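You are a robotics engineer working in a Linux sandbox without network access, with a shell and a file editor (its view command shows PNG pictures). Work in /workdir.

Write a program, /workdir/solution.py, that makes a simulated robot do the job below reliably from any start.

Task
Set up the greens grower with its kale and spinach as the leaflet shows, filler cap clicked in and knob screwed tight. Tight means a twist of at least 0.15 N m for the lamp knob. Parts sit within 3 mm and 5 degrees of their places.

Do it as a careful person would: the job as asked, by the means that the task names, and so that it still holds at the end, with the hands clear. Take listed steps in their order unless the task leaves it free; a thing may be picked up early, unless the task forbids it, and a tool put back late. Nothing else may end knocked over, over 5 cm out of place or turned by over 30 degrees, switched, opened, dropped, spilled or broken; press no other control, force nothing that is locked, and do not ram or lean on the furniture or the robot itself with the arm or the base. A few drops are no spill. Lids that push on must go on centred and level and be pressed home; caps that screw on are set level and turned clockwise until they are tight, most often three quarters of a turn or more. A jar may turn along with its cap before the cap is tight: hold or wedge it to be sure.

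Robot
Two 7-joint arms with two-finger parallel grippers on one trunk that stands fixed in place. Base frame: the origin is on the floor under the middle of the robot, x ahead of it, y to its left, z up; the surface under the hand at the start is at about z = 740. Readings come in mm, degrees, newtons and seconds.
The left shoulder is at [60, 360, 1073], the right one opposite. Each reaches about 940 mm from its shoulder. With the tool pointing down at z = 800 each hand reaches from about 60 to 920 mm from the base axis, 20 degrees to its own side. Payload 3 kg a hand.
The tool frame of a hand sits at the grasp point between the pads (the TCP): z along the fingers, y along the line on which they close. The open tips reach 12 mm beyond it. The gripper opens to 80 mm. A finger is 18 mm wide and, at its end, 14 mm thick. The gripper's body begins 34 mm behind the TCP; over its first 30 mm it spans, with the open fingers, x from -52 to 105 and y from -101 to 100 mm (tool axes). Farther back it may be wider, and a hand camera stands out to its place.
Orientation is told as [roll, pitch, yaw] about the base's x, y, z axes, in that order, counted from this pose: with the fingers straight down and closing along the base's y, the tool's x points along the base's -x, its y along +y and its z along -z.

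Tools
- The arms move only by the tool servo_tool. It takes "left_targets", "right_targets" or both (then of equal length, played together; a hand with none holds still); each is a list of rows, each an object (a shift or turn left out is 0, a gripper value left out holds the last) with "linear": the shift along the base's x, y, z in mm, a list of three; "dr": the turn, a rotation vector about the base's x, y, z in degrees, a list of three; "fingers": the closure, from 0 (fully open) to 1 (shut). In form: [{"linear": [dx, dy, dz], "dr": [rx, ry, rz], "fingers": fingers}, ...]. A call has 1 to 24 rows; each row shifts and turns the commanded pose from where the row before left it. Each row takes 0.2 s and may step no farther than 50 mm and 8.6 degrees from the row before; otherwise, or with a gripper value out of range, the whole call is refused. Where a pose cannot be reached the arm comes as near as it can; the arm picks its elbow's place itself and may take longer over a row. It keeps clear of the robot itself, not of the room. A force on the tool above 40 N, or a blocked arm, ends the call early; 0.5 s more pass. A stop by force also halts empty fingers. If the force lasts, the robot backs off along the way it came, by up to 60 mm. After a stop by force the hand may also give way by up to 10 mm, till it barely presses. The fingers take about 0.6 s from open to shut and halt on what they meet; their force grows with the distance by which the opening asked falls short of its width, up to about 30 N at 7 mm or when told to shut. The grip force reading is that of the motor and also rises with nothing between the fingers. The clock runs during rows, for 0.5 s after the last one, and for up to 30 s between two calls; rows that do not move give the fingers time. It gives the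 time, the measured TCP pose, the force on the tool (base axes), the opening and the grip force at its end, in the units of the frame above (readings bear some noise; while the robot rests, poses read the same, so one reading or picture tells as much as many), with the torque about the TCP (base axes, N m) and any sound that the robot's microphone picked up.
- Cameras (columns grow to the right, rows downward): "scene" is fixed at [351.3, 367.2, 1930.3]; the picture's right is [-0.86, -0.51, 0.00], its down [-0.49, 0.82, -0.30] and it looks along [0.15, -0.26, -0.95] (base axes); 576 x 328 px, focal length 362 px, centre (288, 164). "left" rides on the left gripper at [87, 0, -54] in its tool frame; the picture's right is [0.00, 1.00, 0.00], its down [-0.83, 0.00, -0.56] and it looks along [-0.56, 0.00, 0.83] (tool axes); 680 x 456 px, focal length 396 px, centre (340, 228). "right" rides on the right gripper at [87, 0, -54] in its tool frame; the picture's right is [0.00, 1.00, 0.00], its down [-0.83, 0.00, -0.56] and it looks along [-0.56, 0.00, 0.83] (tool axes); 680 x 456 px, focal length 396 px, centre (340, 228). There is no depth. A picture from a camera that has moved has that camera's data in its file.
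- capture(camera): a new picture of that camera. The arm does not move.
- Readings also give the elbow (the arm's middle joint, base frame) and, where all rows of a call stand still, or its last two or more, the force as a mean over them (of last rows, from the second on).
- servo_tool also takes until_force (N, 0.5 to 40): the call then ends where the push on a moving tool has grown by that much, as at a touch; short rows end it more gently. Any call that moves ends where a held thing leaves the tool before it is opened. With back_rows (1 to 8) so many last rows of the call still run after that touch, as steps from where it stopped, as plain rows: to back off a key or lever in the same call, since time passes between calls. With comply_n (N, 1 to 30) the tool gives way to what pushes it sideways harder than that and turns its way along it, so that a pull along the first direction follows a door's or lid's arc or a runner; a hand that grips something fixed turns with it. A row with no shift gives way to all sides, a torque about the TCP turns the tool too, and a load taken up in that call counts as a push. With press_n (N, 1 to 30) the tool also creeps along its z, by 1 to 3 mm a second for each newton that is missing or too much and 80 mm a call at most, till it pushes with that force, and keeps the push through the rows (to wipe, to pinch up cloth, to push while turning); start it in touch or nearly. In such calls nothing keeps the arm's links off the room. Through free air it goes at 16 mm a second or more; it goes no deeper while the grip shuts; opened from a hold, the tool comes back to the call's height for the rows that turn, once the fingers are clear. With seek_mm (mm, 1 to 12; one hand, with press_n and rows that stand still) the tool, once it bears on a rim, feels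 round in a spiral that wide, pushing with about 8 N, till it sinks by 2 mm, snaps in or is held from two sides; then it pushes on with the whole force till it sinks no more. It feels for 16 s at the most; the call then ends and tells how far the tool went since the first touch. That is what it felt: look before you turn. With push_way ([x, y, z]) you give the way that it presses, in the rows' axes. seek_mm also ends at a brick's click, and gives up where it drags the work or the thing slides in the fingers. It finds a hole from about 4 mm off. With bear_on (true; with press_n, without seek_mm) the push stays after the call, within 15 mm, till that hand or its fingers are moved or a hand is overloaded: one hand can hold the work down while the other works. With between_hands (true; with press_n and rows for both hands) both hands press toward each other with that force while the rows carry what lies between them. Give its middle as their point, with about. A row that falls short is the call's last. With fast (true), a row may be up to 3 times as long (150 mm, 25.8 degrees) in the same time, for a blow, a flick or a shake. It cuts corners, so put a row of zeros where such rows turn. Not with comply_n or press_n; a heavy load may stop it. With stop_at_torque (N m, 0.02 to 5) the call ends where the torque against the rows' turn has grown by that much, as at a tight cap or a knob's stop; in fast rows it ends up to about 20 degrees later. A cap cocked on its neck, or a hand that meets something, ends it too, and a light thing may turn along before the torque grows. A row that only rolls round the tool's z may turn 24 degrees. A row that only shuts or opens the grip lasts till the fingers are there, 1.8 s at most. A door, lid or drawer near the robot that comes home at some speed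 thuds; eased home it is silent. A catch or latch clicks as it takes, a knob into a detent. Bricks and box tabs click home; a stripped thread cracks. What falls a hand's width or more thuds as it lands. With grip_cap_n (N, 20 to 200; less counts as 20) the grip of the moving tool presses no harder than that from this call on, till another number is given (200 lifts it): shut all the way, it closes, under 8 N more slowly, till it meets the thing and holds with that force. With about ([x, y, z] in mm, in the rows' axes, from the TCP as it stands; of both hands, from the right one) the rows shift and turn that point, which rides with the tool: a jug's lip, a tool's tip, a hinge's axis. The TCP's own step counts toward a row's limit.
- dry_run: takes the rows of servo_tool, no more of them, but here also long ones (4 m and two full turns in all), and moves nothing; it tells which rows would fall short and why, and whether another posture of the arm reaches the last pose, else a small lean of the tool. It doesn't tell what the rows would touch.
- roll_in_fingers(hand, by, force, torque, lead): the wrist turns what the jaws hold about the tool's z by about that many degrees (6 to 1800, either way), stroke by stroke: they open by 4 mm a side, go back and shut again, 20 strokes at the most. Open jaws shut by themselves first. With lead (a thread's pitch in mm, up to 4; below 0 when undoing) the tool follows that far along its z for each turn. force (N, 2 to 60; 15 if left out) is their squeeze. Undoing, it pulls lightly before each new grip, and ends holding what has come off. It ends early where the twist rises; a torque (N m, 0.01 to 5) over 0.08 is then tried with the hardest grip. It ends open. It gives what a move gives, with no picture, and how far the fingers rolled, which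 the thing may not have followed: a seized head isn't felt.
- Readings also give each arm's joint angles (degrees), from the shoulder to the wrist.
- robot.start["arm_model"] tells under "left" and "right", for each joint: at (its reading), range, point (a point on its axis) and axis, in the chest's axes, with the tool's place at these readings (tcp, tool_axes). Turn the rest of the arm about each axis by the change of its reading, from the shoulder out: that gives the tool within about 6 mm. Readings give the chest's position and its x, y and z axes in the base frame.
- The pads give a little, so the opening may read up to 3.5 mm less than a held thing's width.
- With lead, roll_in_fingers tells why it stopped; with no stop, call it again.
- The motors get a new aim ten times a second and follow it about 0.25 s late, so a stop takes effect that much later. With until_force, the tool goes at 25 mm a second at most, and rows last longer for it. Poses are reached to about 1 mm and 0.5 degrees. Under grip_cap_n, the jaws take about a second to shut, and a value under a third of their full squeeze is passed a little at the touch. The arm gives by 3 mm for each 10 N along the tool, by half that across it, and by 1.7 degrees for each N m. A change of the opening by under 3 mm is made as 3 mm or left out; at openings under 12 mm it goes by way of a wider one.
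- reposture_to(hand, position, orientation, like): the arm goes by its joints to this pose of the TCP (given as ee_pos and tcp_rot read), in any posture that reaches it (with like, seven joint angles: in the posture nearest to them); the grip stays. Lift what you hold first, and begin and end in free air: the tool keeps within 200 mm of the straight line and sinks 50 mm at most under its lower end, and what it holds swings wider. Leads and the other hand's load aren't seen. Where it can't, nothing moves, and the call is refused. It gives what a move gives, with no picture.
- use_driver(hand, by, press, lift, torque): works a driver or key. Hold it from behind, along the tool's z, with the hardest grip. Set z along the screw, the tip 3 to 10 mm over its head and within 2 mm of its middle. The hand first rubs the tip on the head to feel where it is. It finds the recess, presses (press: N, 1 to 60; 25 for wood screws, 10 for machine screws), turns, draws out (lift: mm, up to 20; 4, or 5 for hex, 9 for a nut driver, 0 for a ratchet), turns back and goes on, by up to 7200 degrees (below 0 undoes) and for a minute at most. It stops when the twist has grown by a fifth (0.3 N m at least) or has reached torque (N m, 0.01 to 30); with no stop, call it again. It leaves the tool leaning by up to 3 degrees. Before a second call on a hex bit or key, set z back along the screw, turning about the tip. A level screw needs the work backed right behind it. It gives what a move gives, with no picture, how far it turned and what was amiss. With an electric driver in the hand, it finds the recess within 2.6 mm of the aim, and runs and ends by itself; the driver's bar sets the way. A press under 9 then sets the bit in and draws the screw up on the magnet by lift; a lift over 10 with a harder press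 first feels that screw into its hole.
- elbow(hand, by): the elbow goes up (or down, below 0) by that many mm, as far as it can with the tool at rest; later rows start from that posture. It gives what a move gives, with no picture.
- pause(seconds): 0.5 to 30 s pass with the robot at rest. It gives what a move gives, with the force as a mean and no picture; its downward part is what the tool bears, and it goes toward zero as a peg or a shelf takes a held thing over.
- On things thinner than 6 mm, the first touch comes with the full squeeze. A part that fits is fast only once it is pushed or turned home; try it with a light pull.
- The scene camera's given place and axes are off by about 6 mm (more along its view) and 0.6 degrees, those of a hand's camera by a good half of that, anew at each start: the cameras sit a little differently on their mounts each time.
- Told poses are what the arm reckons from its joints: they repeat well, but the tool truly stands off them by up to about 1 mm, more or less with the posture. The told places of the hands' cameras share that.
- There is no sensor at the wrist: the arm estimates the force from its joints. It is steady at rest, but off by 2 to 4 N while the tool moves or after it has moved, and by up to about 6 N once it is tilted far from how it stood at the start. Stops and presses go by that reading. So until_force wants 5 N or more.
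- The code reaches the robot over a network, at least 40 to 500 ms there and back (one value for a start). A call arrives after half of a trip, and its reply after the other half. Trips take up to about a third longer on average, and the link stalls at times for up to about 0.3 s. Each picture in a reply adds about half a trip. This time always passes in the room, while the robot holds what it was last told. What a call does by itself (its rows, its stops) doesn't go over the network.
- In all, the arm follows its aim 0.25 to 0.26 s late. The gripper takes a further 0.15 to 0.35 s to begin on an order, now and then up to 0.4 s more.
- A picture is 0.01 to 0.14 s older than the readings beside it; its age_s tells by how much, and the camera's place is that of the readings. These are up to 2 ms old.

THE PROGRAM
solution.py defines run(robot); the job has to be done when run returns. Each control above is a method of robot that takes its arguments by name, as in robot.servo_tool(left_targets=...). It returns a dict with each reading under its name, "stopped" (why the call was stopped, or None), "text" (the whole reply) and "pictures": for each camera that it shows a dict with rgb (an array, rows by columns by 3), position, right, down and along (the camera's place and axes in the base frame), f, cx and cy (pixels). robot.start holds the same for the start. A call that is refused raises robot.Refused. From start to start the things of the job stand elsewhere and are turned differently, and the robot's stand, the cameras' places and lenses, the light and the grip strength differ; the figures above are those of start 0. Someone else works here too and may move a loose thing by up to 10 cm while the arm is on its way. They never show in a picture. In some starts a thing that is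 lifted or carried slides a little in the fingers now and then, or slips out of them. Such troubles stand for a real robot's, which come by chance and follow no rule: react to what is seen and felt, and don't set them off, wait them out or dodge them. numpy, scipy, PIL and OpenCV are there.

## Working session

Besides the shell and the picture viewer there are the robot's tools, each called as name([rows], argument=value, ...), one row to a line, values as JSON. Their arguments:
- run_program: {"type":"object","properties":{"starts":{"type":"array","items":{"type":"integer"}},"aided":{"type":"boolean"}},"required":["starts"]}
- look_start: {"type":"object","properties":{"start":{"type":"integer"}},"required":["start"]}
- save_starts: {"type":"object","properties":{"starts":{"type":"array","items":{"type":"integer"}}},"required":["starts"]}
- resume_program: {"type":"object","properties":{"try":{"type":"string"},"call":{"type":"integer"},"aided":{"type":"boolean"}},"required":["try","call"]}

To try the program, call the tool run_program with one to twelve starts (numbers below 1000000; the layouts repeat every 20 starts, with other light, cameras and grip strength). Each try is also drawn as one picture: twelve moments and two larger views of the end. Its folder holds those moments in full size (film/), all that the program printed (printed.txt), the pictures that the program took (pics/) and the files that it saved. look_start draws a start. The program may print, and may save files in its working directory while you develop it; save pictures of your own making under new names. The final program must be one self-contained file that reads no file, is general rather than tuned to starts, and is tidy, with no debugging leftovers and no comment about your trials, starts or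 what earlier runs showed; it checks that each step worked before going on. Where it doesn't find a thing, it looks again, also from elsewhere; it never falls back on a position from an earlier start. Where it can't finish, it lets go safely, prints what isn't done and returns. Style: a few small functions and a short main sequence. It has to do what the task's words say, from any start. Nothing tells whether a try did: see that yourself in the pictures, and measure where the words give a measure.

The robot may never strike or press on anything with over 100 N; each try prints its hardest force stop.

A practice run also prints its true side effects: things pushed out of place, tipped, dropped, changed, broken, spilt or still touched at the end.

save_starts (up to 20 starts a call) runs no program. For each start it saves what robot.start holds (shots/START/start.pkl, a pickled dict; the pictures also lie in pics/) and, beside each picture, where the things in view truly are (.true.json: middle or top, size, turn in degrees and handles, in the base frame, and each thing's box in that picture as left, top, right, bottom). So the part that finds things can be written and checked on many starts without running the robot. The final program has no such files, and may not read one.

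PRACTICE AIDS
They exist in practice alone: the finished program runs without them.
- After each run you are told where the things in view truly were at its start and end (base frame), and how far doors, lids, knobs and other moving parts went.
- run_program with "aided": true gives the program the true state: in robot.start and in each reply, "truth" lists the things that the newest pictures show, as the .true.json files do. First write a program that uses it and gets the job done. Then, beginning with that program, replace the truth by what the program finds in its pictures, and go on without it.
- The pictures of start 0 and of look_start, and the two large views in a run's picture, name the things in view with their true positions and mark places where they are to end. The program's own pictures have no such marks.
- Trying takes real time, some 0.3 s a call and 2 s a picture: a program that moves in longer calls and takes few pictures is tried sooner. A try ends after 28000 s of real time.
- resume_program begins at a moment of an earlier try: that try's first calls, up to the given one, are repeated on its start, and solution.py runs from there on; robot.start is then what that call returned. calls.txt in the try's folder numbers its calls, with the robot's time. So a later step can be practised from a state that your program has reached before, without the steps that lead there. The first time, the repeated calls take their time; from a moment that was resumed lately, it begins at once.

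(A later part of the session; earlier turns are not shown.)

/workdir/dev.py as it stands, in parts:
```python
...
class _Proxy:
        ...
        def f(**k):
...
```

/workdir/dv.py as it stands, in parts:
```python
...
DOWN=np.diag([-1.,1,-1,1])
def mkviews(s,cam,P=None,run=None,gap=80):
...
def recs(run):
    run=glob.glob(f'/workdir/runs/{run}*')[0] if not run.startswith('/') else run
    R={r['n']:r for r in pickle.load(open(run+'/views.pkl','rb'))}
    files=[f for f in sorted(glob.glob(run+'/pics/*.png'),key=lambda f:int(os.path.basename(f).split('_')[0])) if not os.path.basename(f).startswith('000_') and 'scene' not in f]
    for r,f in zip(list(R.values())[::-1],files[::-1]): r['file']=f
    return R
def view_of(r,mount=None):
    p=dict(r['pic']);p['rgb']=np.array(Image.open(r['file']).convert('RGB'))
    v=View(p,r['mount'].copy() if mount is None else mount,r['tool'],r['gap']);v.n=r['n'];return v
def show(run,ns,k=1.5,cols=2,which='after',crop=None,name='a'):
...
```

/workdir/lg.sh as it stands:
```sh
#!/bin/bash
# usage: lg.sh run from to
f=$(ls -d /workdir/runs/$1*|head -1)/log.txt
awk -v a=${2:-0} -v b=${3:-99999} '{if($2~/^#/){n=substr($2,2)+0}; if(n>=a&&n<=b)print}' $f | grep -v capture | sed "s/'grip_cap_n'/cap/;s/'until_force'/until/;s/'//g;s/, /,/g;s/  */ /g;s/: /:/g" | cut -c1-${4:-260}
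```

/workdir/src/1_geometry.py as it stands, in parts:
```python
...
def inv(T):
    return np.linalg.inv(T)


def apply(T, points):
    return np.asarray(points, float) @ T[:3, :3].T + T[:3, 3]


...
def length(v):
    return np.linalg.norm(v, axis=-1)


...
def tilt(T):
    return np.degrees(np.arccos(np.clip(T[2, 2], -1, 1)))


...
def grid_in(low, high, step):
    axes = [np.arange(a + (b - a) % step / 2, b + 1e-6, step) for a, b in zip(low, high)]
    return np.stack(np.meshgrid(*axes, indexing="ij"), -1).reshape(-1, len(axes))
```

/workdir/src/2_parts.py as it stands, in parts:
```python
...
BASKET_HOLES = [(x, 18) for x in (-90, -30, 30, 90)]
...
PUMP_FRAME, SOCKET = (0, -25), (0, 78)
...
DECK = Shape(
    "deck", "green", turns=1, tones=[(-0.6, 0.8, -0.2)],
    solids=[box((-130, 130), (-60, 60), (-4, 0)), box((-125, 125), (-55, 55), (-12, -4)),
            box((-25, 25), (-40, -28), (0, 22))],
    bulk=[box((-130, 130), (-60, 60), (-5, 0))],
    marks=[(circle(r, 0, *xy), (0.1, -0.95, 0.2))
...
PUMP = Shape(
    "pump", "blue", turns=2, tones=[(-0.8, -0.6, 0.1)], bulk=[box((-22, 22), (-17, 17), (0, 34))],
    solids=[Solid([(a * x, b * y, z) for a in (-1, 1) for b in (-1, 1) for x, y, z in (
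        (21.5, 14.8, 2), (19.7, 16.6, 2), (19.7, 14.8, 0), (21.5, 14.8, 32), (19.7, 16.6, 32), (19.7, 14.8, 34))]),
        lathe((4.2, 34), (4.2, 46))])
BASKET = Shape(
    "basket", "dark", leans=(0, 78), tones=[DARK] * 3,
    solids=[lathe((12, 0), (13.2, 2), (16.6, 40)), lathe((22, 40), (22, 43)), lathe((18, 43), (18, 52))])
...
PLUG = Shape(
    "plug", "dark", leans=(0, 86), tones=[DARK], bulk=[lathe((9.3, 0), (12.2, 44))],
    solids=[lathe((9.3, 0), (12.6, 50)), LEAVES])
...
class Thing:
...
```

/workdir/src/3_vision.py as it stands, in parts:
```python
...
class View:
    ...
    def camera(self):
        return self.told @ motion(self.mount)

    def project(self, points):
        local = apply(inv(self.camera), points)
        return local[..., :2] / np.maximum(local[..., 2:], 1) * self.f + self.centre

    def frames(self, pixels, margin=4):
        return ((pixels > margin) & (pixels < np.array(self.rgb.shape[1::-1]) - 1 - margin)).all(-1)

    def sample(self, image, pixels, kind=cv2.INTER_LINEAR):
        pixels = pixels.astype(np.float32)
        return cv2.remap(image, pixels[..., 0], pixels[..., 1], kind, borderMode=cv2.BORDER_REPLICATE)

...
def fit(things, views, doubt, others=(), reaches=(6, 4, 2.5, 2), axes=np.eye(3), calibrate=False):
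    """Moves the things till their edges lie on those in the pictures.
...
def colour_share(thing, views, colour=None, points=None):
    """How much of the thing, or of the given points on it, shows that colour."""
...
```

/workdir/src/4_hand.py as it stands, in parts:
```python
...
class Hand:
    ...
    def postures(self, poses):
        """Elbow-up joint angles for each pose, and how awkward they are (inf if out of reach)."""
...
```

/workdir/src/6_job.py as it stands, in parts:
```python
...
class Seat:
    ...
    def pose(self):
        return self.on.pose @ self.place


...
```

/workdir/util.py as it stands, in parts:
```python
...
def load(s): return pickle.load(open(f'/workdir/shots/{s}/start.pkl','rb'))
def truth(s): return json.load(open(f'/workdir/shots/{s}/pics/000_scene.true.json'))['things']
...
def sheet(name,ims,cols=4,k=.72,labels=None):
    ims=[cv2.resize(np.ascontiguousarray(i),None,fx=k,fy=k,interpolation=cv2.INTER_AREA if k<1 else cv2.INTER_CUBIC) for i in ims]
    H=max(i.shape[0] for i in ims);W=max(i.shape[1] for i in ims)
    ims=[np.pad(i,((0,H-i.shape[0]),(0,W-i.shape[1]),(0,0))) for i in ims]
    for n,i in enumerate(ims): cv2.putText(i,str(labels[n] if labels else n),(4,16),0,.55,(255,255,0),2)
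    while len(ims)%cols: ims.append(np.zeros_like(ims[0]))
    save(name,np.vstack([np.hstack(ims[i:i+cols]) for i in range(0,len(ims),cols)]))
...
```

```bash
cd /workdir; ./lg.sh 010 28 135 210
```

```text
52 mounts [1.49 1.16 1.47 0.27 0.17 0.41] [-1.48 -0.52 2.97 -0.11 0.26 -0.3 ] arms differ [-0.27 0.44 -0.19]
52 [(deck,[721.0,420.0,759.0],0,0.8),(lamp,[629.0,412.0,748.0],0,0.84),(post,[500.0,507.0,762.0],90,0.74),(dome,[673.0,-311.0,748.0],0,0.97),(dome,[694.0,-213.0,748.0],0,0.96),(filler cap,[757.0,-231.0,747.0],0
52 plan pump [7]
65 #29 repos r {} [760.6,-114.7,950.1] [-0.1,0.1,-20.5] F [0.1,1.6,0.2] g 80.1 0.1 
67 #30 servo r {n:3,d:[0.0,0.0,-107.8]} [760.9,-114.8,842.4] [-0.1,0.1,-20.5] F [-0.3,-0.6,-0.2] g 80.1 0.1 
67 fit pump [31] d [ 0.65 -0.1 0.02] [ 0. 0. -0.4] sup 0.96
68 #32 servo r {n:1,d:[0,0,0],f:0.32} [760.8,-114.8,842.6] [-0.1,0.0,-20.5] F [-0.3,-0.5,-0.1] g 54.0 0.1 
69 #33 servo r {n:1,d:[0.6,-0.1,-30.0]} [761.3,-115.1,812.7] [0.0,-0.1,-21.0] F [-0.1,1.4,-1.0] g 54.0 0.0 
71 #34 servo r {until:8,n:6,d:[-0.0,0.0,-30.0]} [761.7,-114.9,782.5] [0.0,-0.1,-21.0] F [1.2,1.6,0.8] g 54.0 0.1 
72 #35 servo r {cap:200,n:1,d:[0,0,0],f:1.0} [761.7,-114.9,782.5] [-0.1,-0.1,-21.0] F [1.1,1.7,0.7] g 43.5 30.3 
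73 #36 servo r {n:1,d:[0,0,0]} [761.7,-114.9,782.5] [-0.1,-0.1,-21.0] F [1.2,1.6,0.6] g 43.5 30.4 
74 #37 servo r {n:3,d:[0.0,0.0,30.0]} [761.5,-115.0,812.2] [-0.1,0.0,-21.0] F [-1.4,1.5,-2.8] g 43.5 29.9 
76 #38 servo r {n:4,d:[0.0,0.0,137.8]} [761.3,-115.1,950.5] [-0.1,0.0,-21.0] F [-0.7,2.2,-2.3] g 43.5 29.9 
78 #39 repos r {} [575.5,122.9,949.8] [-0.1,-0.1,73.3] F [1.2,0.7,-1.0] g 43.5 30.0 
79 #40 servo r {n:2,d:[0.0,0.0,-61.3]} [576.2,122.6,889.4] [-0.1,-0.2,73.8] F [-0.4,0.9,1.0] g 43.5 30.2 
79 fit pump [41] d [-0.11 0.54 -0.13] [-0. 0.2 0.1] sup 1.00
79 fit tank [41] d [-0.35 0.24 -0.46] [-0. 0. -0.1] sup 0.97
80 #42 servo r {n:3,d:[0.2,-0.1,-80.6]} [576.8,122.9,808.9] [-0.1,-0.2,73.8] F [0.7,1.3,-1.2] g 43.5 30.1 
80 fit pump [43] d [-0.33 0.19 0.36] [-0. 0.9 -0.1] sup 1.00
80 fit tank [43] d [-0.03 -0.09 -0. ] [ 0. -0. -0.] sup 0.20
81 #44 servo r {n:2,d:[-0.5,-1.0,-16.4]} [576.1,121.4,791.7] [0.0,-1.2,73.3] F [0.0,2.0,-2.2] g 43.5 30.1 
83 #46 servo r {until:6,n:5,d:[0.0,0.0,-18.0]} [576.2,121.6,781.6] [0.0,-1.2,73.3] F [-0.5,2.0,-1.0] g 43.5 29.9 STOP stopped in row 5 (right hand):the force on the tool changed by as much as was asked; the com
83 insert pump [-0.06 -0.34 3.14]
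100 #47 servo r {press_n:8,seek_mm:4,n:3,d:[0,0,0]} [576.5,120.2,781.4] [-0.1,-1.1,72.5] F [-6.9,1.1,8.1] g 43.5 29.9 the right tool went since the first touch:[0.4,-1.7,-0.2]
100 sought pump [ 0.24 -1.74 2.94]
102 #49 servo r {n:1,d:[0,0,0],f:0.32} [576.4,120.1,781.3] [-0.1,-1.1,72.5] F [0.1,2.8,-0.1] g 54.6 0.1 
103 #50 servo r {n:2,d:[0.0,0.0,50.0]} [578.8,119.0,826.5] [-0.1,-1.1,72.5] F [2.1,1.0,-0.7] g 54.6 0.1 
104 #52 servo r {n:3,d:[0.0,0.0,118.6]} [579.4,118.5,945.3] [-0.1,-1.1,72.4] F [1.1,2.1,-0.9] g 54.6 0.1 
107 #53 repos r {} [329.6,-520.2,1059.8] [-0.1,-0.3,-0.1] F [0.7,1.9,-1.2] g 54.6 0.1 
107 plan deck [17]
111 #54 repos l {} [687.7,417.3,949.5] [-0.1,-0.2,94.8] F [-1.3,-0.7,0.5] g 80.1 0.1 
112 #55 servo l {n:3,d:[0.0,0.0,-116.7]} [687.5,416.7,833.7] [-0.2,-0.2,94.7] F [1.1,-0.3,0.1] g 80.1 0.0 
112 fit deck [56] d [ 0.45 -0. -0. ] [-0. -0. -0.] sup 0.92
114 #57 servo l {n:1,d:[0,0,0],f:0.72} [687.2,417.0,833.3] [-0.1,-0.2,94.7] F [1.8,0.3,-0.3] g 22.5 0.1 
115 #58 servo l {n:1,d:[0.4,0.0,-30.0]} [687.9,417.2,803.3] [-0.1,-0.2,94.7] F [2.0,-0.7,-1.2] g 22.5 0.0 
117 #59 servo l {until:8,n:5,d:[-0.0,0.0,-30.0]} [687.4,417.0,773.7] [-0.1,-0.2,94.7] F [1.9,-0.5,-1.2] g 22.5 0.1 
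118 #60 servo l {cap:200,n:1,d:[0,0,0],f:1.0} [687.3,417.0,773.6] [-0.1,-0.2,94.7] F [1.7,-0.7,-1.6] g 12.0 30.2 
119 #61 servo l {n:1,d:[0,0,0]} [687.4,417.0,773.6] [-0.1,-0.2,94.7] F [1.5,-0.5,-0.7] g 12.0 29.9 
120 #62 servo l {n:3,d:[0.0,0.0,30.0]} [687.2,417.3,803.0] [0.0,-0.2,94.7] F [-0.6,1.0,-3.9] g 12.0 30.5 
122 #63 servo l {n:4,d:[0.0,0.0,146.7]} [687.2,417.4,950.0] [0.0,-0.2,94.7] F [2.5,-0.3,-2.2] g 12.0 29.6 
124 #64 repos l {} [577.8,131.2,949.9] [-0.1,-0.1,-16.3] F [1.2,0.6,-2.4] g 12.0 29.7 
125 #65 servo l {n:1,d:[0.0,0.0,-14.8]} [577.4,130.8,934.9] [-0.1,-0.2,-16.2] F [2.4,-0.9,-3.1] g 12.0 30.3 
125 fit deck [66] d [ 0.44 0.59 -0.25] [ 0.1 -0.4 0.4] sup 0.19
125 fit tank [66] d [0. 0. 0.] [0. 0. 0.] sup 0.00
126 #67 servo l {n:3,d:[0.1,-0.7,-80.2]} [577.9,130.6,855.5] [0.0,0.0,-16.2] F [0.9,0.1,-1.2] g 12.0 30.0 
126 fit deck [68] d [-0.69 0.49 -0.22] [ 0.1 0.2 -0.7] sup 0.47
126 fit tank [68] d [0. 0. 0.] [0. 0. 0.] sup 0.00
127 #69 servo l {n:2,d:[-0.3,-0.3,-16.6]} [578.0,130.4,838.9] [0.0,0.0,-16.2] F [1.3,-0.2,-2.8] g 12.0 29.9 
129 #71 servo l {until:6,n:5,d:[0.0,0.0,-16.0]} [578.3,130.5,835.6] [0.0,0.0,-16.2] F [1.4,0.1,-1.0] g 12.0 29.5 STOP stopped in row 3 (left hand):the force on the tool changed by as much as was asked; the comm
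129 insert deck [0.69 0.24 8.75]
133 #72 servo l {press_n:8,seek_mm:4,n:3,d:[0,0,0]} [576.8,128.4,828.3] [-0.1,-0.6,-16.8] F [0.5,-0.5,1.3] g 12.0 29.7 STOP stopped in row 3 (left hand):it sank and bears again,or is held from two sides; the co
133 sought deck [-0.81 -1.86 1.45]
134 #74 servo l {n:1,d:[0,0,0],f:0.72} [576.7,128.4,828.2] [-0.1,-0.6,-16.8] F [0.7,-0.1,1.1] g 21.9 0.0 
135 #75 servo l {n:2,d:[0.0,0.0,50.0]} [577.1,128.4,878.9] [-0.1,-0.7,-16.8] F [1.4,-1.1,-1.4] g 21.9 0.0 
136 #77 servo l {n:2,d:[0.0,0.0,71.7]} [577.2,127.9,949.9] [-0.1,-0.7,-16.8] F [1.2,-0.1,-1.7] g 21.9 0.0 
139 #78 repos l {} [329.8,519.7,1060.0] [-0.1,-0.3,-0.1] F [3.0,-0.7,-2.1] g 21.9 0.0 
139 plan basket [50,0,1,1]
142 #79 repos r {} [541.7,-275.3,949.8] [-0.1,0.0,9.9] F [-0.6,1.6,-0.6] g 54.6 0.0 
143 #80 servo r {n:3,d:[0.0,0.0,-85.4]} [541.5,-275.6,864.4] [-0.1,-0.1,9.9] F [-0.7,0.3,-0.8] g 54.6 0.0 
143 fit basket [81] d [ 0.07 -0.23 -0.26] [ 0. -0. 0.] sup 0.57
144 #82 servo r {n:1,d:[0,0,0],f:0.43} [541.5,-275.7,864.5] [-0.1,-0.1,9.9] F [-0.9,0.3,-1.3] g 46.5 0.1 
145 #83 servo r {n:1,d:[0.1,-0.2,-30.3]} [541.8,-275.8,834.6] [0.0,-0.1,9.8] F [-0.3,1.8,-0.7] g 46.5 0.0 
146 #84 servo r {until:8,n:6,d:[0.0,-0.0,-30.0]} [541.9,-275.6,804.5] [-0.1,-0.1,9.9] F [0.9,2.1,0.9] g 46.5 0.1 
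148 #85 servo r {cap:200,n:1,d:[0,0,0],f:1.0} [541.9,-275.6,804.5] [-0.1,-0.1,10.2] F [0.9,1.7,0.9] g 35.1 30.2 
149 #86 servo r {n:1,d:[0,0,0]} [541.9,-275.6,804.5] [-0.1,-0.1,10.2] F [0.8,1.8,1.0] g 35.1 30.2 
150 #87 servo r {n:3,d:[0.0,0.0,30.0]} [541.8,-275.7,834.3] [-0.1,-0.1,10.2] F [0.3,1.2,-1.0] g 35.1 29.9 
152 #88 servo r {n:3,d:[0.0,0.0,115.6]} [542.0,-276.2,949.6] [-0.1,-0.1,10.2] F [-0.2,1.0,-1.0] g 35.1 29.9 
154 #89 repos r {} [649.9,56.3,969.7] [0.0,-0.2,33.7] F [1.6,-0.5,-1.4] g 34.8 28.8 
154 fit basket [90] d [-1.17 0.01 1.18] [-0. 0.1 -0. ] sup 0.92
154 fit deck [90] d [-1.29 -1.61 0.33] [ 0. -0. -0.6] sup 0.86
155 #91 servo r {n:2,d:[-2.7,-3.1,-78.5]} [646.9,53.1,890.8] [0.0,-0.3,33.6] F [-0.1,1.8,0.2] g 34.8 28.7 
155 fit basket [92] d [-0.72 0.32 0.5 ] [ 0. -0.7 0. ] sup 0.93
155 fit deck [92] d [-0.08 0.01 0.54] [ 0. -0. -0.] sup 0.81
156 #93 servo r {n:2,d:[0.3,-0.5,-14.7]} [647.9,51.9,875.5] [0.1,0.7,34.0] F [-0.5,2.4,-0.3] g 34.8 28.9 
160 #95 servo r {until:6,n:13,d:[0.0,0.0,-48.0]} [648.5,52.6,831.2] [0.1,0.6,34.0] F [0.0,0.7,1.0] g 34.5 28.1 STOP stopped in row 13 (right hand):the force on the tool changed by as much as was asked; the comm
160 insert basket [ 1.3 0.03 -0.88]
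161 #97 servo r {n:1,d:[0,0,0],f:0.43} [647.8,52.3,831.3] [0.1,0.6,34.0] F [0.0,0.6,0.6] g 45.6 0.1 
162 #98 servo r {n:2,d:[0.0,0.0,50.0]} [647.5,51.9,880.6] [0.1,0.6,34.0] F [1.6,0.6,-1.0] g 45.6 0.0 
162 plan basket [51,1,1]
164 #100 servo r {n:2,d:[0.0,0.0,68.8]} [647.9,51.9,949.6] [0.1,0.6,34.0] F [0.0,0.8,-0.3] g 45.6 0.0 
166 #101 repos r {} [562.2,-214.9,950.1] [0.0,0.0,20.1] F [0.1,2.2,-0.2] g 45.6 0.1 
167 #102 servo r {n:3,d:[0.0,0.0,-86.2]} [563.0,-214.2,864.2] [0.0,0.1,20.1] F [0.4,1.7,0.9] g 45.6 0.0 
167 fit basket [103] d [ 0.61 -0.2 -0.22] [ 0. -0. 0.1] sup 0.66
168 #104 servo r {n:1,d:[0,0,0],f:0.43} [563.1,-214.7,863.7] [0.0,0.1,20.2] F [0.5,1.8,1.1] g 45.6 0.0 
169 #105 servo r {n:1,d:[0.6,-0.2,-30.2]} [563.3,-214.4,833.3] [0.0,0.1,20.2] F [-0.3,2.6,-0.1] g 45.6 0.1 
171 #106 servo r {until:8,n:5,d:[0.0,0.0,-30.0]} [563.7,-214.4,803.3] [0.0,0.1,20.1] F [1.7,0.9,0.4] g 45.6 0.0 
173 #107 servo r {cap:200,n:1,d:[0,0,0],f:1.0} [563.1,-214.5,803.3] [0.0,0.1,20.5] F [1.0,1.0,-0.1] g 34.8 29.8 
173 #108 servo r {n:1,d:[0,0,0]} [563.1,-214.6,803.4] [0.0,0.1,20.5] F [1.0,1.0,0.0] g 34.8 29.4 
175 #109 servo r {n:3,d:[0.0,0.0,30.0]} [562.6,-214.6,833.5] [0.0,0.1,20.5] F [1.6,0.3,-0.7] g 34.8 29.8 
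176 #110 servo r {n:3,d:[0.0,0.0,116.4]} [563.2,-214.8,950.0] [0.0,0.2,20.5] F [0.7,1.2,-0.4] g 34.8 30.0 
178 #111 repos r {} [590.7,70.7,970.1] [0.1,0.2,43.4] F [0.4,0.3,-1.7] g 34.8 30.3 
178 fit basket [112] d [-0.5 0.58 0.76] [ 0.1 0.1 -0. ] sup 0.98
178 fit deck [112] d [-0.36 -0.3 0.18] [ 0. 0. -0.1] sup 0.91
179 #113 servo r {n:2,d:[-0.4,-1.2,-79.1]} [590.8,70.4,891.2] [0.1,0.1,43.4] F [-0.8,2.2,-0.4] g 34.8 29.6 
179 fit basket [114] d [-0.73 -0.03 -0.03] [ 0. -0.8 0. ] sup 0.94
179 fit deck [114] d [ 0.13 -0.06 0.28] [ 0. 0. -0.1] sup 0.80
180 #115 servo r {n:2,d:[-0.6,-1.0,-15.9]} [589.9,68.4,875.7] [0.2,0.6,43.4] F [-0.7,1.6,-0.5] g 34.8 30.0 
184 #117 servo r {until:6,n:13,d:[0.0,0.0,-48.0]} [590.2,69.2,830.5] [0.2,0.6,43.4] F [-0.9,-0.1,1.1] g 34.8 29.9 STOP stopped in row 13 (right hand):the force on the tool changed by as much as was asked; the c
184 insert basket [-0.01 -0.21 -0.82]
185 #119 servo r {n:1,d:[0,0,0],f:0.43} [589.4,68.6,830.5] [0.2,0.6,42.9] F [-0.3,0.0,0.0] g 45.9 0.1 
186 #120 servo r {n:2,d:[0.0,0.0,50.0]} [589.2,68.7,880.1] [0.2,0.6,42.9] F [0.3,0.9,-0.6] g 45.9 0.0 
186 plan basket [51,2]
188 #122 servo r {n:2,d:[0.0,0.0,69.5]} [589.6,68.5,950.4] [0.2,0.6,42.8] F [-0.2,1.0,-1.4] g 45.9 0.0 
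189 #123 repos r {} [541.8,-132.2,949.8] [0.0,0.0,20.7] F [0.7,1.5,-1.7] g 45.9 0.1 
190 #124 servo r {n:3,d:[0.0,0.0,-86.1]} [542.2,-131.8,864.4] [-0.1,0.1,20.8] F [-1.4,0.2,-1.1] g 45.9 0.0 
190 fit basket [125] d [ 0.04 0.02 -0.3 ] [ 0. -0. 0.1] sup 0.63
191 #126 servo r {n:1,d:[0,0,0],f:0.43} [541.8,-131.9,863.9] [-0.1,0.1,20.9] F [-1.4,0.1,-1.1] g 45.9 0.1 
192 #127 servo r {n:1,d:[0.1,0.0,-30.3]} [542.0,-131.9,833.5] [-0.1,0.1,20.9] F [-0.5,1.7,-0.8] g 45.9 0.1 
194 #128 servo r {until:8,n:6,d:[0.0,-0.0,-30.0]} [542.1,-131.8,803.4] [-0.1,0.1,20.8] F [0.6,0.0,0.4] g 45.9 0.1 
196 #129 servo r {cap:200,n:1,d:[0,0,0],f:1.0} [542.1,-131.8,803.5] [-0.1,0.1,20.8] F [0.5,0.0,0.4] g 34.5 29.9 
197 #130 servo r {n:1,d:[0,0,0]} [542.1,-131.8,803.5] [-0.1,0.1,20.8] F [0.5,0.1,0.4] g 34.5 30.5 
198 #131 servo r {n:3,d:[0.0,0.0,30.0]} [541.8,-131.9,833.9] [-0.1,0.1,20.8] F [-0.2,1.2,-1.4] g 34.5 29.8 
199 #132 servo r {n:3,d:[0.0,0.0,116.4]} [541.7,-132.2,949.6] [-0.1,0.2,20.8] F [1.4,1.1,-0.7] g 34.5 29.5 
201 #133 repos r {} [533.8,87.4,970.7] [0.0,0.3,32.9] F [-0.6,1.8,-0.7] g 34.5 30.2 
201 fit basket [134] d [-0.91 0.14 0.79] [ 0.1 0.1 -0. ] sup 0.96
201 fit deck [134] d [-0.39 -0.74 -0.01] [0. 0. 0.2] sup 0.87
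203 #135 servo r {n:2,d:[-1.1,-1.5,-79.2]} [532.0,85.7,891.8] [0.0,0.3,32.8] F [1.6,0.7,-1.2] g 34.2 29.9 
```

```bash
cd /workdir; ./lg.sh 010 165 260 170 | grep -E 'fit|insert|sought|STOP|cap:|plan' | head -48; python3 -c "
from dv import *
print([(n,[f['name'] for f in r['fits']]) for n,r in recs('010').items() if n>165][:14])
show('010',[51,66,68,92,94,99],.95,3)"
```

```text
234 plan plug [1,5]
238 fit plug [169] d [ 0.19 0.14 -0.01] [ 0. 0. -0.] sup 0.85
244 #173 servo r {cap:20,n:1,d:[0,0,0],f:1.0} [661.5,-81.7,789.5] [-0.1,0.0,20.0] F [0.4,2.3,1.1] g 24.0 17.6 
249 fit plug [178] d [-0.34 0.08 0.07] [ 0.2 -0.2 0. ] sup 1.00
249 fit deck [178] d [-0.39 0.13 0.3 ] [ 0. 0. -0.] sup 0.98
251 fit plug [180] d [-0.05 0.04 0.01] [ 0.2 -0. 0. ] sup 0.75
251 fit deck [180] d [0.34 0.02 0.02] [ 0. 0. -0.1] sup 0.60
255 insert plug [ 0.24 0.5 14.24]
257 plan plug [5]
261 fit plug [191] d [ 0.5 0.22 -0.05] [-0. 0. -0.1] sup 0.98
267 #195 servo r {cap:20,n:1,d:[0,0,0],f:1.0} [616.6,-131.6,797.9] [0.2,-0.1,68.1] F [-0.2,1.8,-1.6] g 24.0 17.7 
272 fit plug [200] d [-0.02 0.11 0.13] [0.3 0.3 0. ] sup 1.00
272 fit deck [200] d [-0.26 -0.03 -0.13] [-0. 0. 0.] sup 0.94
273 fit plug [202] d [-0.11 0.22 0.01] [ 0.2 -0.1 0. ] sup 0.72
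273 fit deck [202] d [ 0.1 0.17 -0.05] [ 0. 0. -0.1] sup 0.66
277 insert plug [-0.62 -0.13 13.76]
279 plan plug [0,0]
284 fit plug [213] d [ 0.58 0.27 -0.02] [ 0. -0. -0.1] sup 0.99
289 #217 servo r {cap:20,n:1,d:[0,0,0],f:1.0} [712.4,-363.1,798.3] [0.0,-0.1,-0.9] F [0.3,2.0,-0.1] g 23.7 17.1 
295 fit plug [222] d [-0.15 0.7 0.1 ] [-0.2 0.1 0. ] sup 1.00
295 fit deck [222] d [-0.08 -0.17 -0.18] [-0. -0. 0.1] sup 0.92
296 fit plug [224] d [ 0.25 -0.19 0.03] [-0. -0.1 0. ] sup 0.74
296 fit deck [224] d [ 0.03 -0.17 0.01] [ 0. 0. -0.] sup 0.71
300 insert plug [ 0.28 -0.46 13.75]
302 plan plug [1]
306 fit plug [235] d [ 0.61 -0.18 0. ] [ 0. -0. 0.] sup 1.00
311 #239 servo r {cap:20,n:1,d:[0,0,0],f:1.0} [620.1,-171.7,797.3] [-0.1,0.0,19.4] F [-0.2,0.6,1.2] g 24.0 17.4 
316 fit plug [244] d [-0.54 0.81 0.04] [-0.4 -0.4 -0. ] sup 1.00
316 fit deck [244] d [ 0.13 0.25 -0.04] [-0. -0. 0.] sup 0.92
318 fit plug [246] d [-0.12 0.24 -0.02] [-0.2 -0.4 -0. ] sup 0.58
318 fit deck [246] d [ 0.23 -0.11 -0.02] [ 0. 0. -0.] sup 0.68
322 insert plug [-0.13 0.75 14.43]
324 plan dome [3,5,4,27]
331 fit dome [257] d [ 0.29 -0.23 -0. ] [-0. 0. 0.] sup 0.01
[(169, ['plug']), (178, ['plug', 'deck']), (180, ['plug', 'deck']), (182, []), (184, []), (187, []), (191, ['plug']), (200, ['plug', 'deck']), (202, ['plug', 'deck']), (204, []), (206, []), (209, []), (213, ['plug']), (222, ['plug', 'deck'])]
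```

View /workdir/v/a.png

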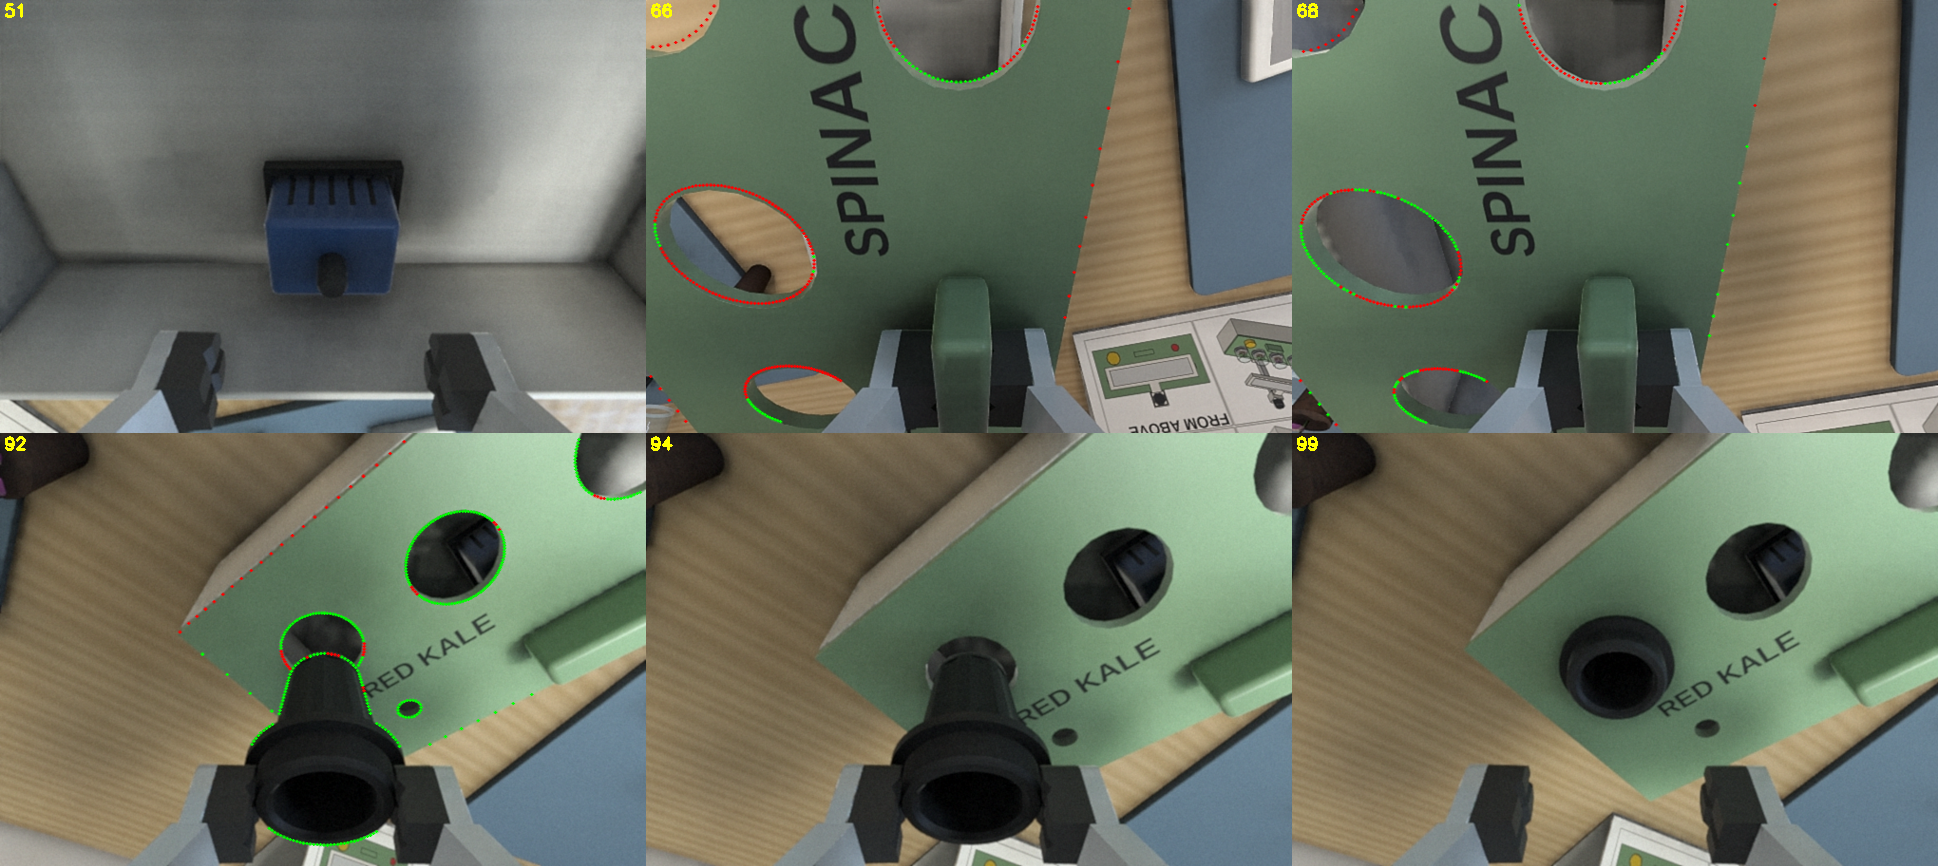

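```bash
cd /workdir; grep -E '#(46|47|72) ' runs/010_start0/log.txt | cut -c130-600; cat > lab.py <<'E'
from dv import *
ims=[]
for s in range(20,40):
    V=mkviews(s,'left');t=[t for t in truth(s%20) if t['name']=='planting deck'][0]
    T=pose(*t['centre'],yaw=t['yaw'])@pose(0,0,-5)
    X=apply(T,np.stack([*np.meshgrid(np.arange(-140,140,.8),np.arange(70,-70,-.8)),np.zeros((175,350))],-1))
    v=max(V,key=lambda v:(v.sample(v.clear,v.project(X))*v.frames(v.project(X))).mean()-length(v.camera[:3,3]-T[:3,3])/3000)
    ims.append(v.sample(v.rgb,v.project(X)).astype(np.uint8))
sheet('a',ims,5,1)
E
python3 lab.py
```

```text
g 43.5 29.9 STOP stopped in row 5 (right hand): the force on the tool changed by as much as was asked; the commanded pose now lies on the row's line, as far along as the tool got stopped in row 5 (right hand): the force on the tool changed by as much as was asked; the commanded pose now lies on the row's line, as far along as the tool got
1] g 43.5 29.9  the right tool went since the first touch: [0.4, -1.7, -0.2]
.3] g 12.0 29.7 STOP stopped in row 3 (left hand): it sank and bears again, or is held from two sides; the commanded pose is now the measured one the left tool went since the first touch: [-1.0, -1.7, -6.9] / stopped in row 3 (left hand): it sank and bears again, or is held from two sides; the commanded pose is now the measured one
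```

View /workdir/v/a.png

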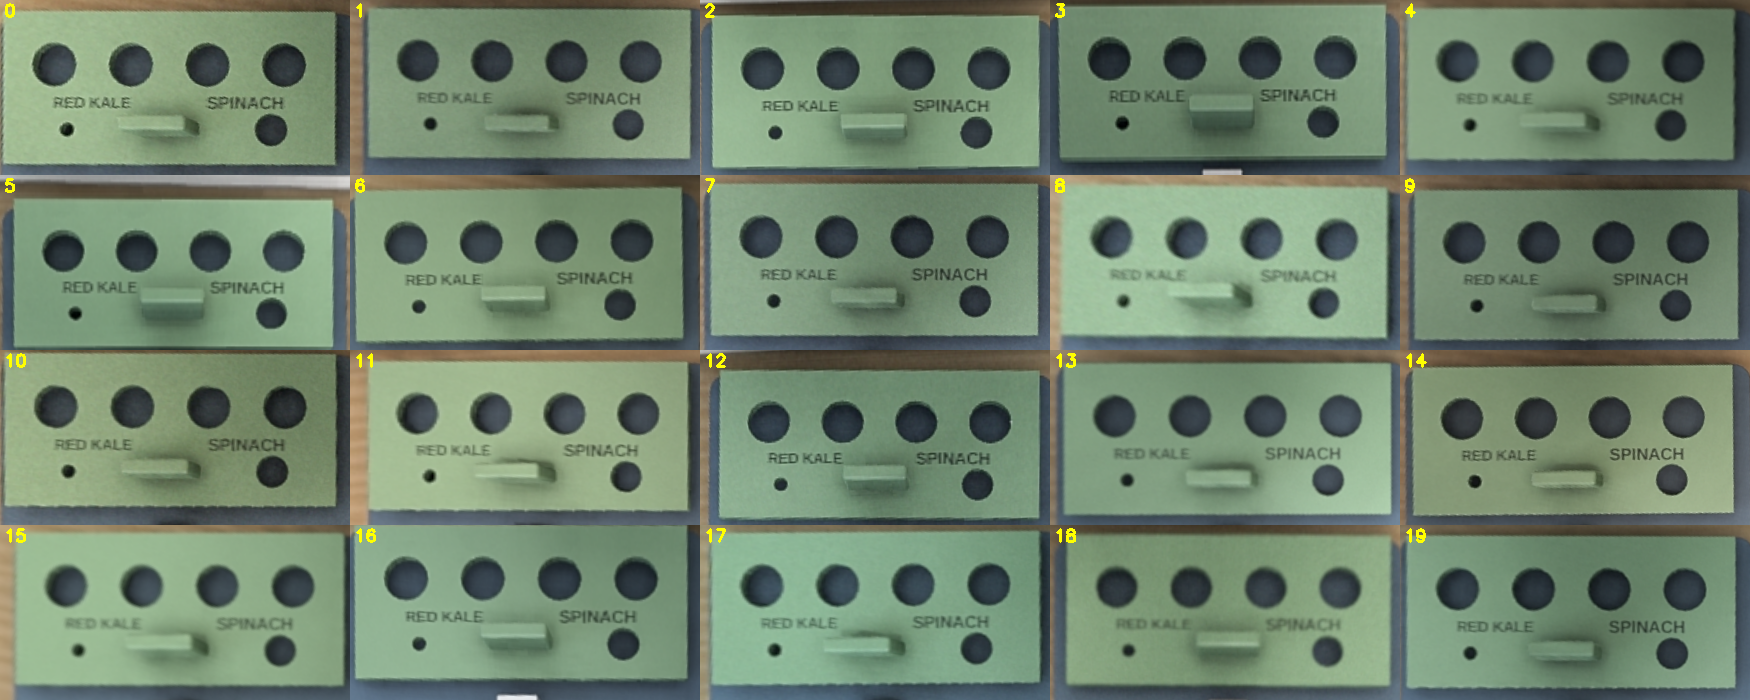

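```bash
cd /workdir; cat > m5.py <<'E'
from dv import *
R=recs('010')
tank=R[41]['fits'][1]['after']
for n in (51,):
    t=Thing(PUMP,tank@pose(*PUMP_FRAME,7));fit([t],[view_of(R[n])],(2,2,5,1,1,3),reaches=(12,8,5,3,2));print('pump',(inv(tank)@t.pose)[:3,3].round(1),t.support)
for n in R:
    if n<90: continue
    v=view_of(R[n])
    if not R[n]['fits'] and v.tool[2,3]>875 and R[n]['gap']>34.9:
        D=[f for m in R if m<n for f in R[m]['fits'] if f['name']=='deck'][-1]['after'];d=Thing(DECK,D);fit([d],[v],(2,2,.7,.1,.1,1))
        xy=min(BASKET_HOLES,key=lambda h:length(apply(D,[*h,0])[:2]-v.tool[:2,3]))
        b=Thing(BASKET,d.pose@pose(*xy,-40));fit([b],[v],(2,2,3,2,2,1),[d],reaches=(8,5,3,2))
        o='%d deck z %.1f basket %s tilt %.1f sup %.2f'%(n,d.pose[2,3],(apply(inv(d.pose)@b.pose,[0,0,43])-[*xy,0]).round(1),tilt(b.pose),b.support)
        if n>165:
            p=Thing(PLUG,d.pose@pose(*xy,-36));o+=' '+str([round(float(colour_share(p,[v],c,grid_in((-10,-10,54),(10,10,64),3))),2) for c in('green','purple')])
        print(o)
show('010',[180,182,184,187,253,257],.95,3)
E
python3 m5.py
```

```text
pump [ -1.2 -23.9   6.7] 0.7232142857142857
99 deck z 814.2 basket [0.4 0.7 2.2] tilt 0.4 sup 1.00
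121 deck z 814.5 basket [0.4 0.6 2.1] tilt 0.4 sup 0.95
143 deck z 814.5 basket [ 0.8 -0.   2.2] tilt 0.3 sup 1.00
160 deck z 814.1 basket [ 0.5 -0.4  2.7] tilt 0.1 sup 0.13
165 deck z 814.2 basket [ 0.9 -0.2  2.4] tilt 0.3 sup 0.93
187 deck z 814.5 basket [0.  0.3 2.3] tilt 0.2 sup 0.47 [0.08, 0.49]
253 deck z 814.1 basket [ 0.6 -0.2  2.7] tilt 0.2 sup 0.69 [0.91, 0.0]
```

View /workdir/v/a.png

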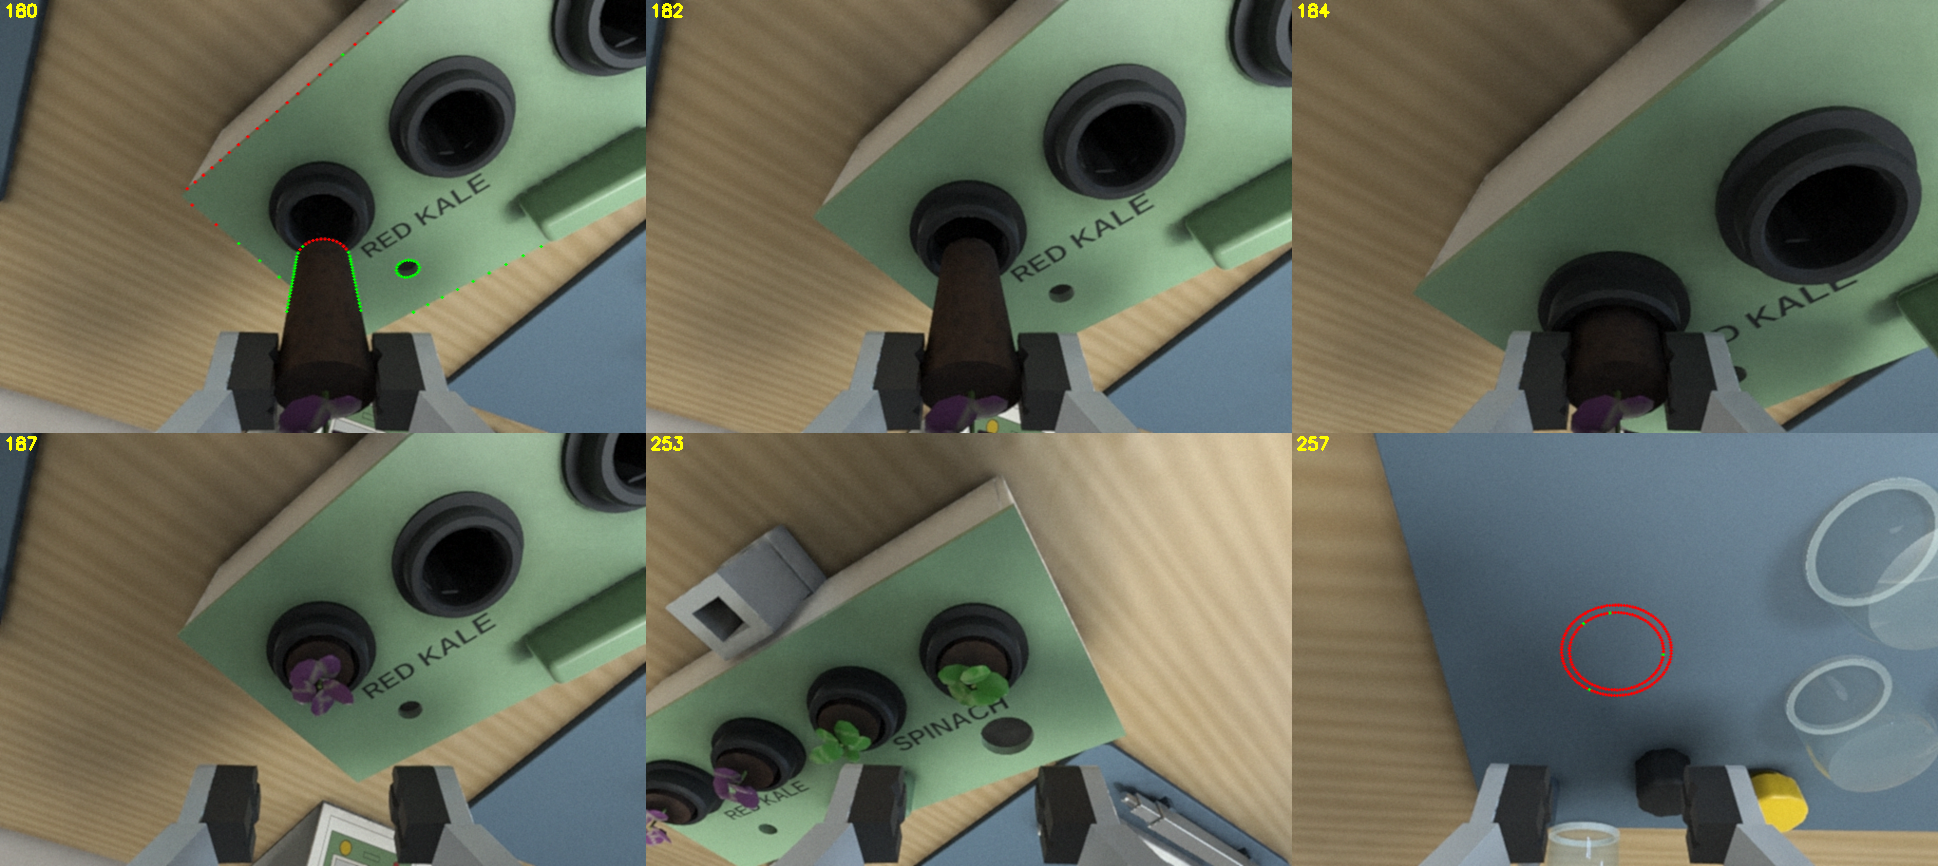

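```bash
cd /workdir; cat > m5.py <<'E'
from dv import *
class Rb: start=load(0)
h=Hand(Rb,'right')
for z in (760,800,850,900,950,1000,1050,1100):
    rs=np.arange(150,900,10);c=h.postures([pose(60+r*.8,-360+r*.6,z,yaw=37)@DOWN for r in rs])[1]
    print(z,rs[c<1e9][[0,-1]],rs[c<40][[0,-1]],end=' | ')
print()
for s in range(20):
    T=truth(s);t=T[0];D=[round(np.hypot(x['centre'][0]-60,x['centre'][1]+360)) for x in T if x['name'] not in('grower tank','planting deck','lamp hood','lamp post')]
    d=[x for x in T if x['name']=='planting deck'][0]
    print(s,[round(v) for v in t['centre'][:2]],round(t['yaw']),'deck',[round(v) for v in d['centre'][:2]],'far',sorted(D)[-2:],end=' ; ')
E
python3 m5.py
```

```text
760 [330 800] [360 790] | 800 [340 800] [370 800] | 850 [350 800] [380 800] | 900 [350 800] [380 800] | 950 [340 800] [370 800] | 1000 [310 790] [350 790] | 1050 [270 780] [310 780] | 1100 [200 760] [260 760] | 
0 [565, 81] 164 deck [722, 420] far [744, 759] ; 1 [570, 8] 177 deck [679, 343] far [654, 696] ; 2 [581, 153] -159 deck [674, 437] far [694, 731] ; 3 [803, 97] -179 deck [784, 420] far [756, 803] ; 4 [584, 53] -8 deck [733, 405] far [703, 739] ; 5 [693, 100] -17 deck [774, 429] far [756, 803] ; 6 [613, 201] -169 deck [668, 516] far [755, 759] ; 7 [687, 59] 176 deck [720, 313] far [769, 775] ; 8 [717, 207] 174 deck [768, 527] far [785, 848] ; 9 [592, 73] 6 deck [680, 330] far [653, 692] ; 10 [571, 75] 172 deck [728, 379] far [703, 739] ; 11 [619, 171] 156 deck [768, 462] far [769, 821] ; 12 [605, 160] -90 deck [678, 455] far [764, 774] ; 13 [639, -3] 164 deck [668, 297] far [683, 705] ; 14 [607, 4] -177 deck [673, 299] far [654, 687] ; 15 [683, 110] 91 deck [721, 472] far [706, 748] ; 16 [605, 210] -90 deck [678, 539] far [754, 756] ; 17 [667, 109] 172 deck [717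, 423] far [756, 789] ; 18 [602, 106] 162 deck [671, 400] far [656, 686] ; 19 [598, 27] 12 deck [716, 299] far [703, 739] ; 
```

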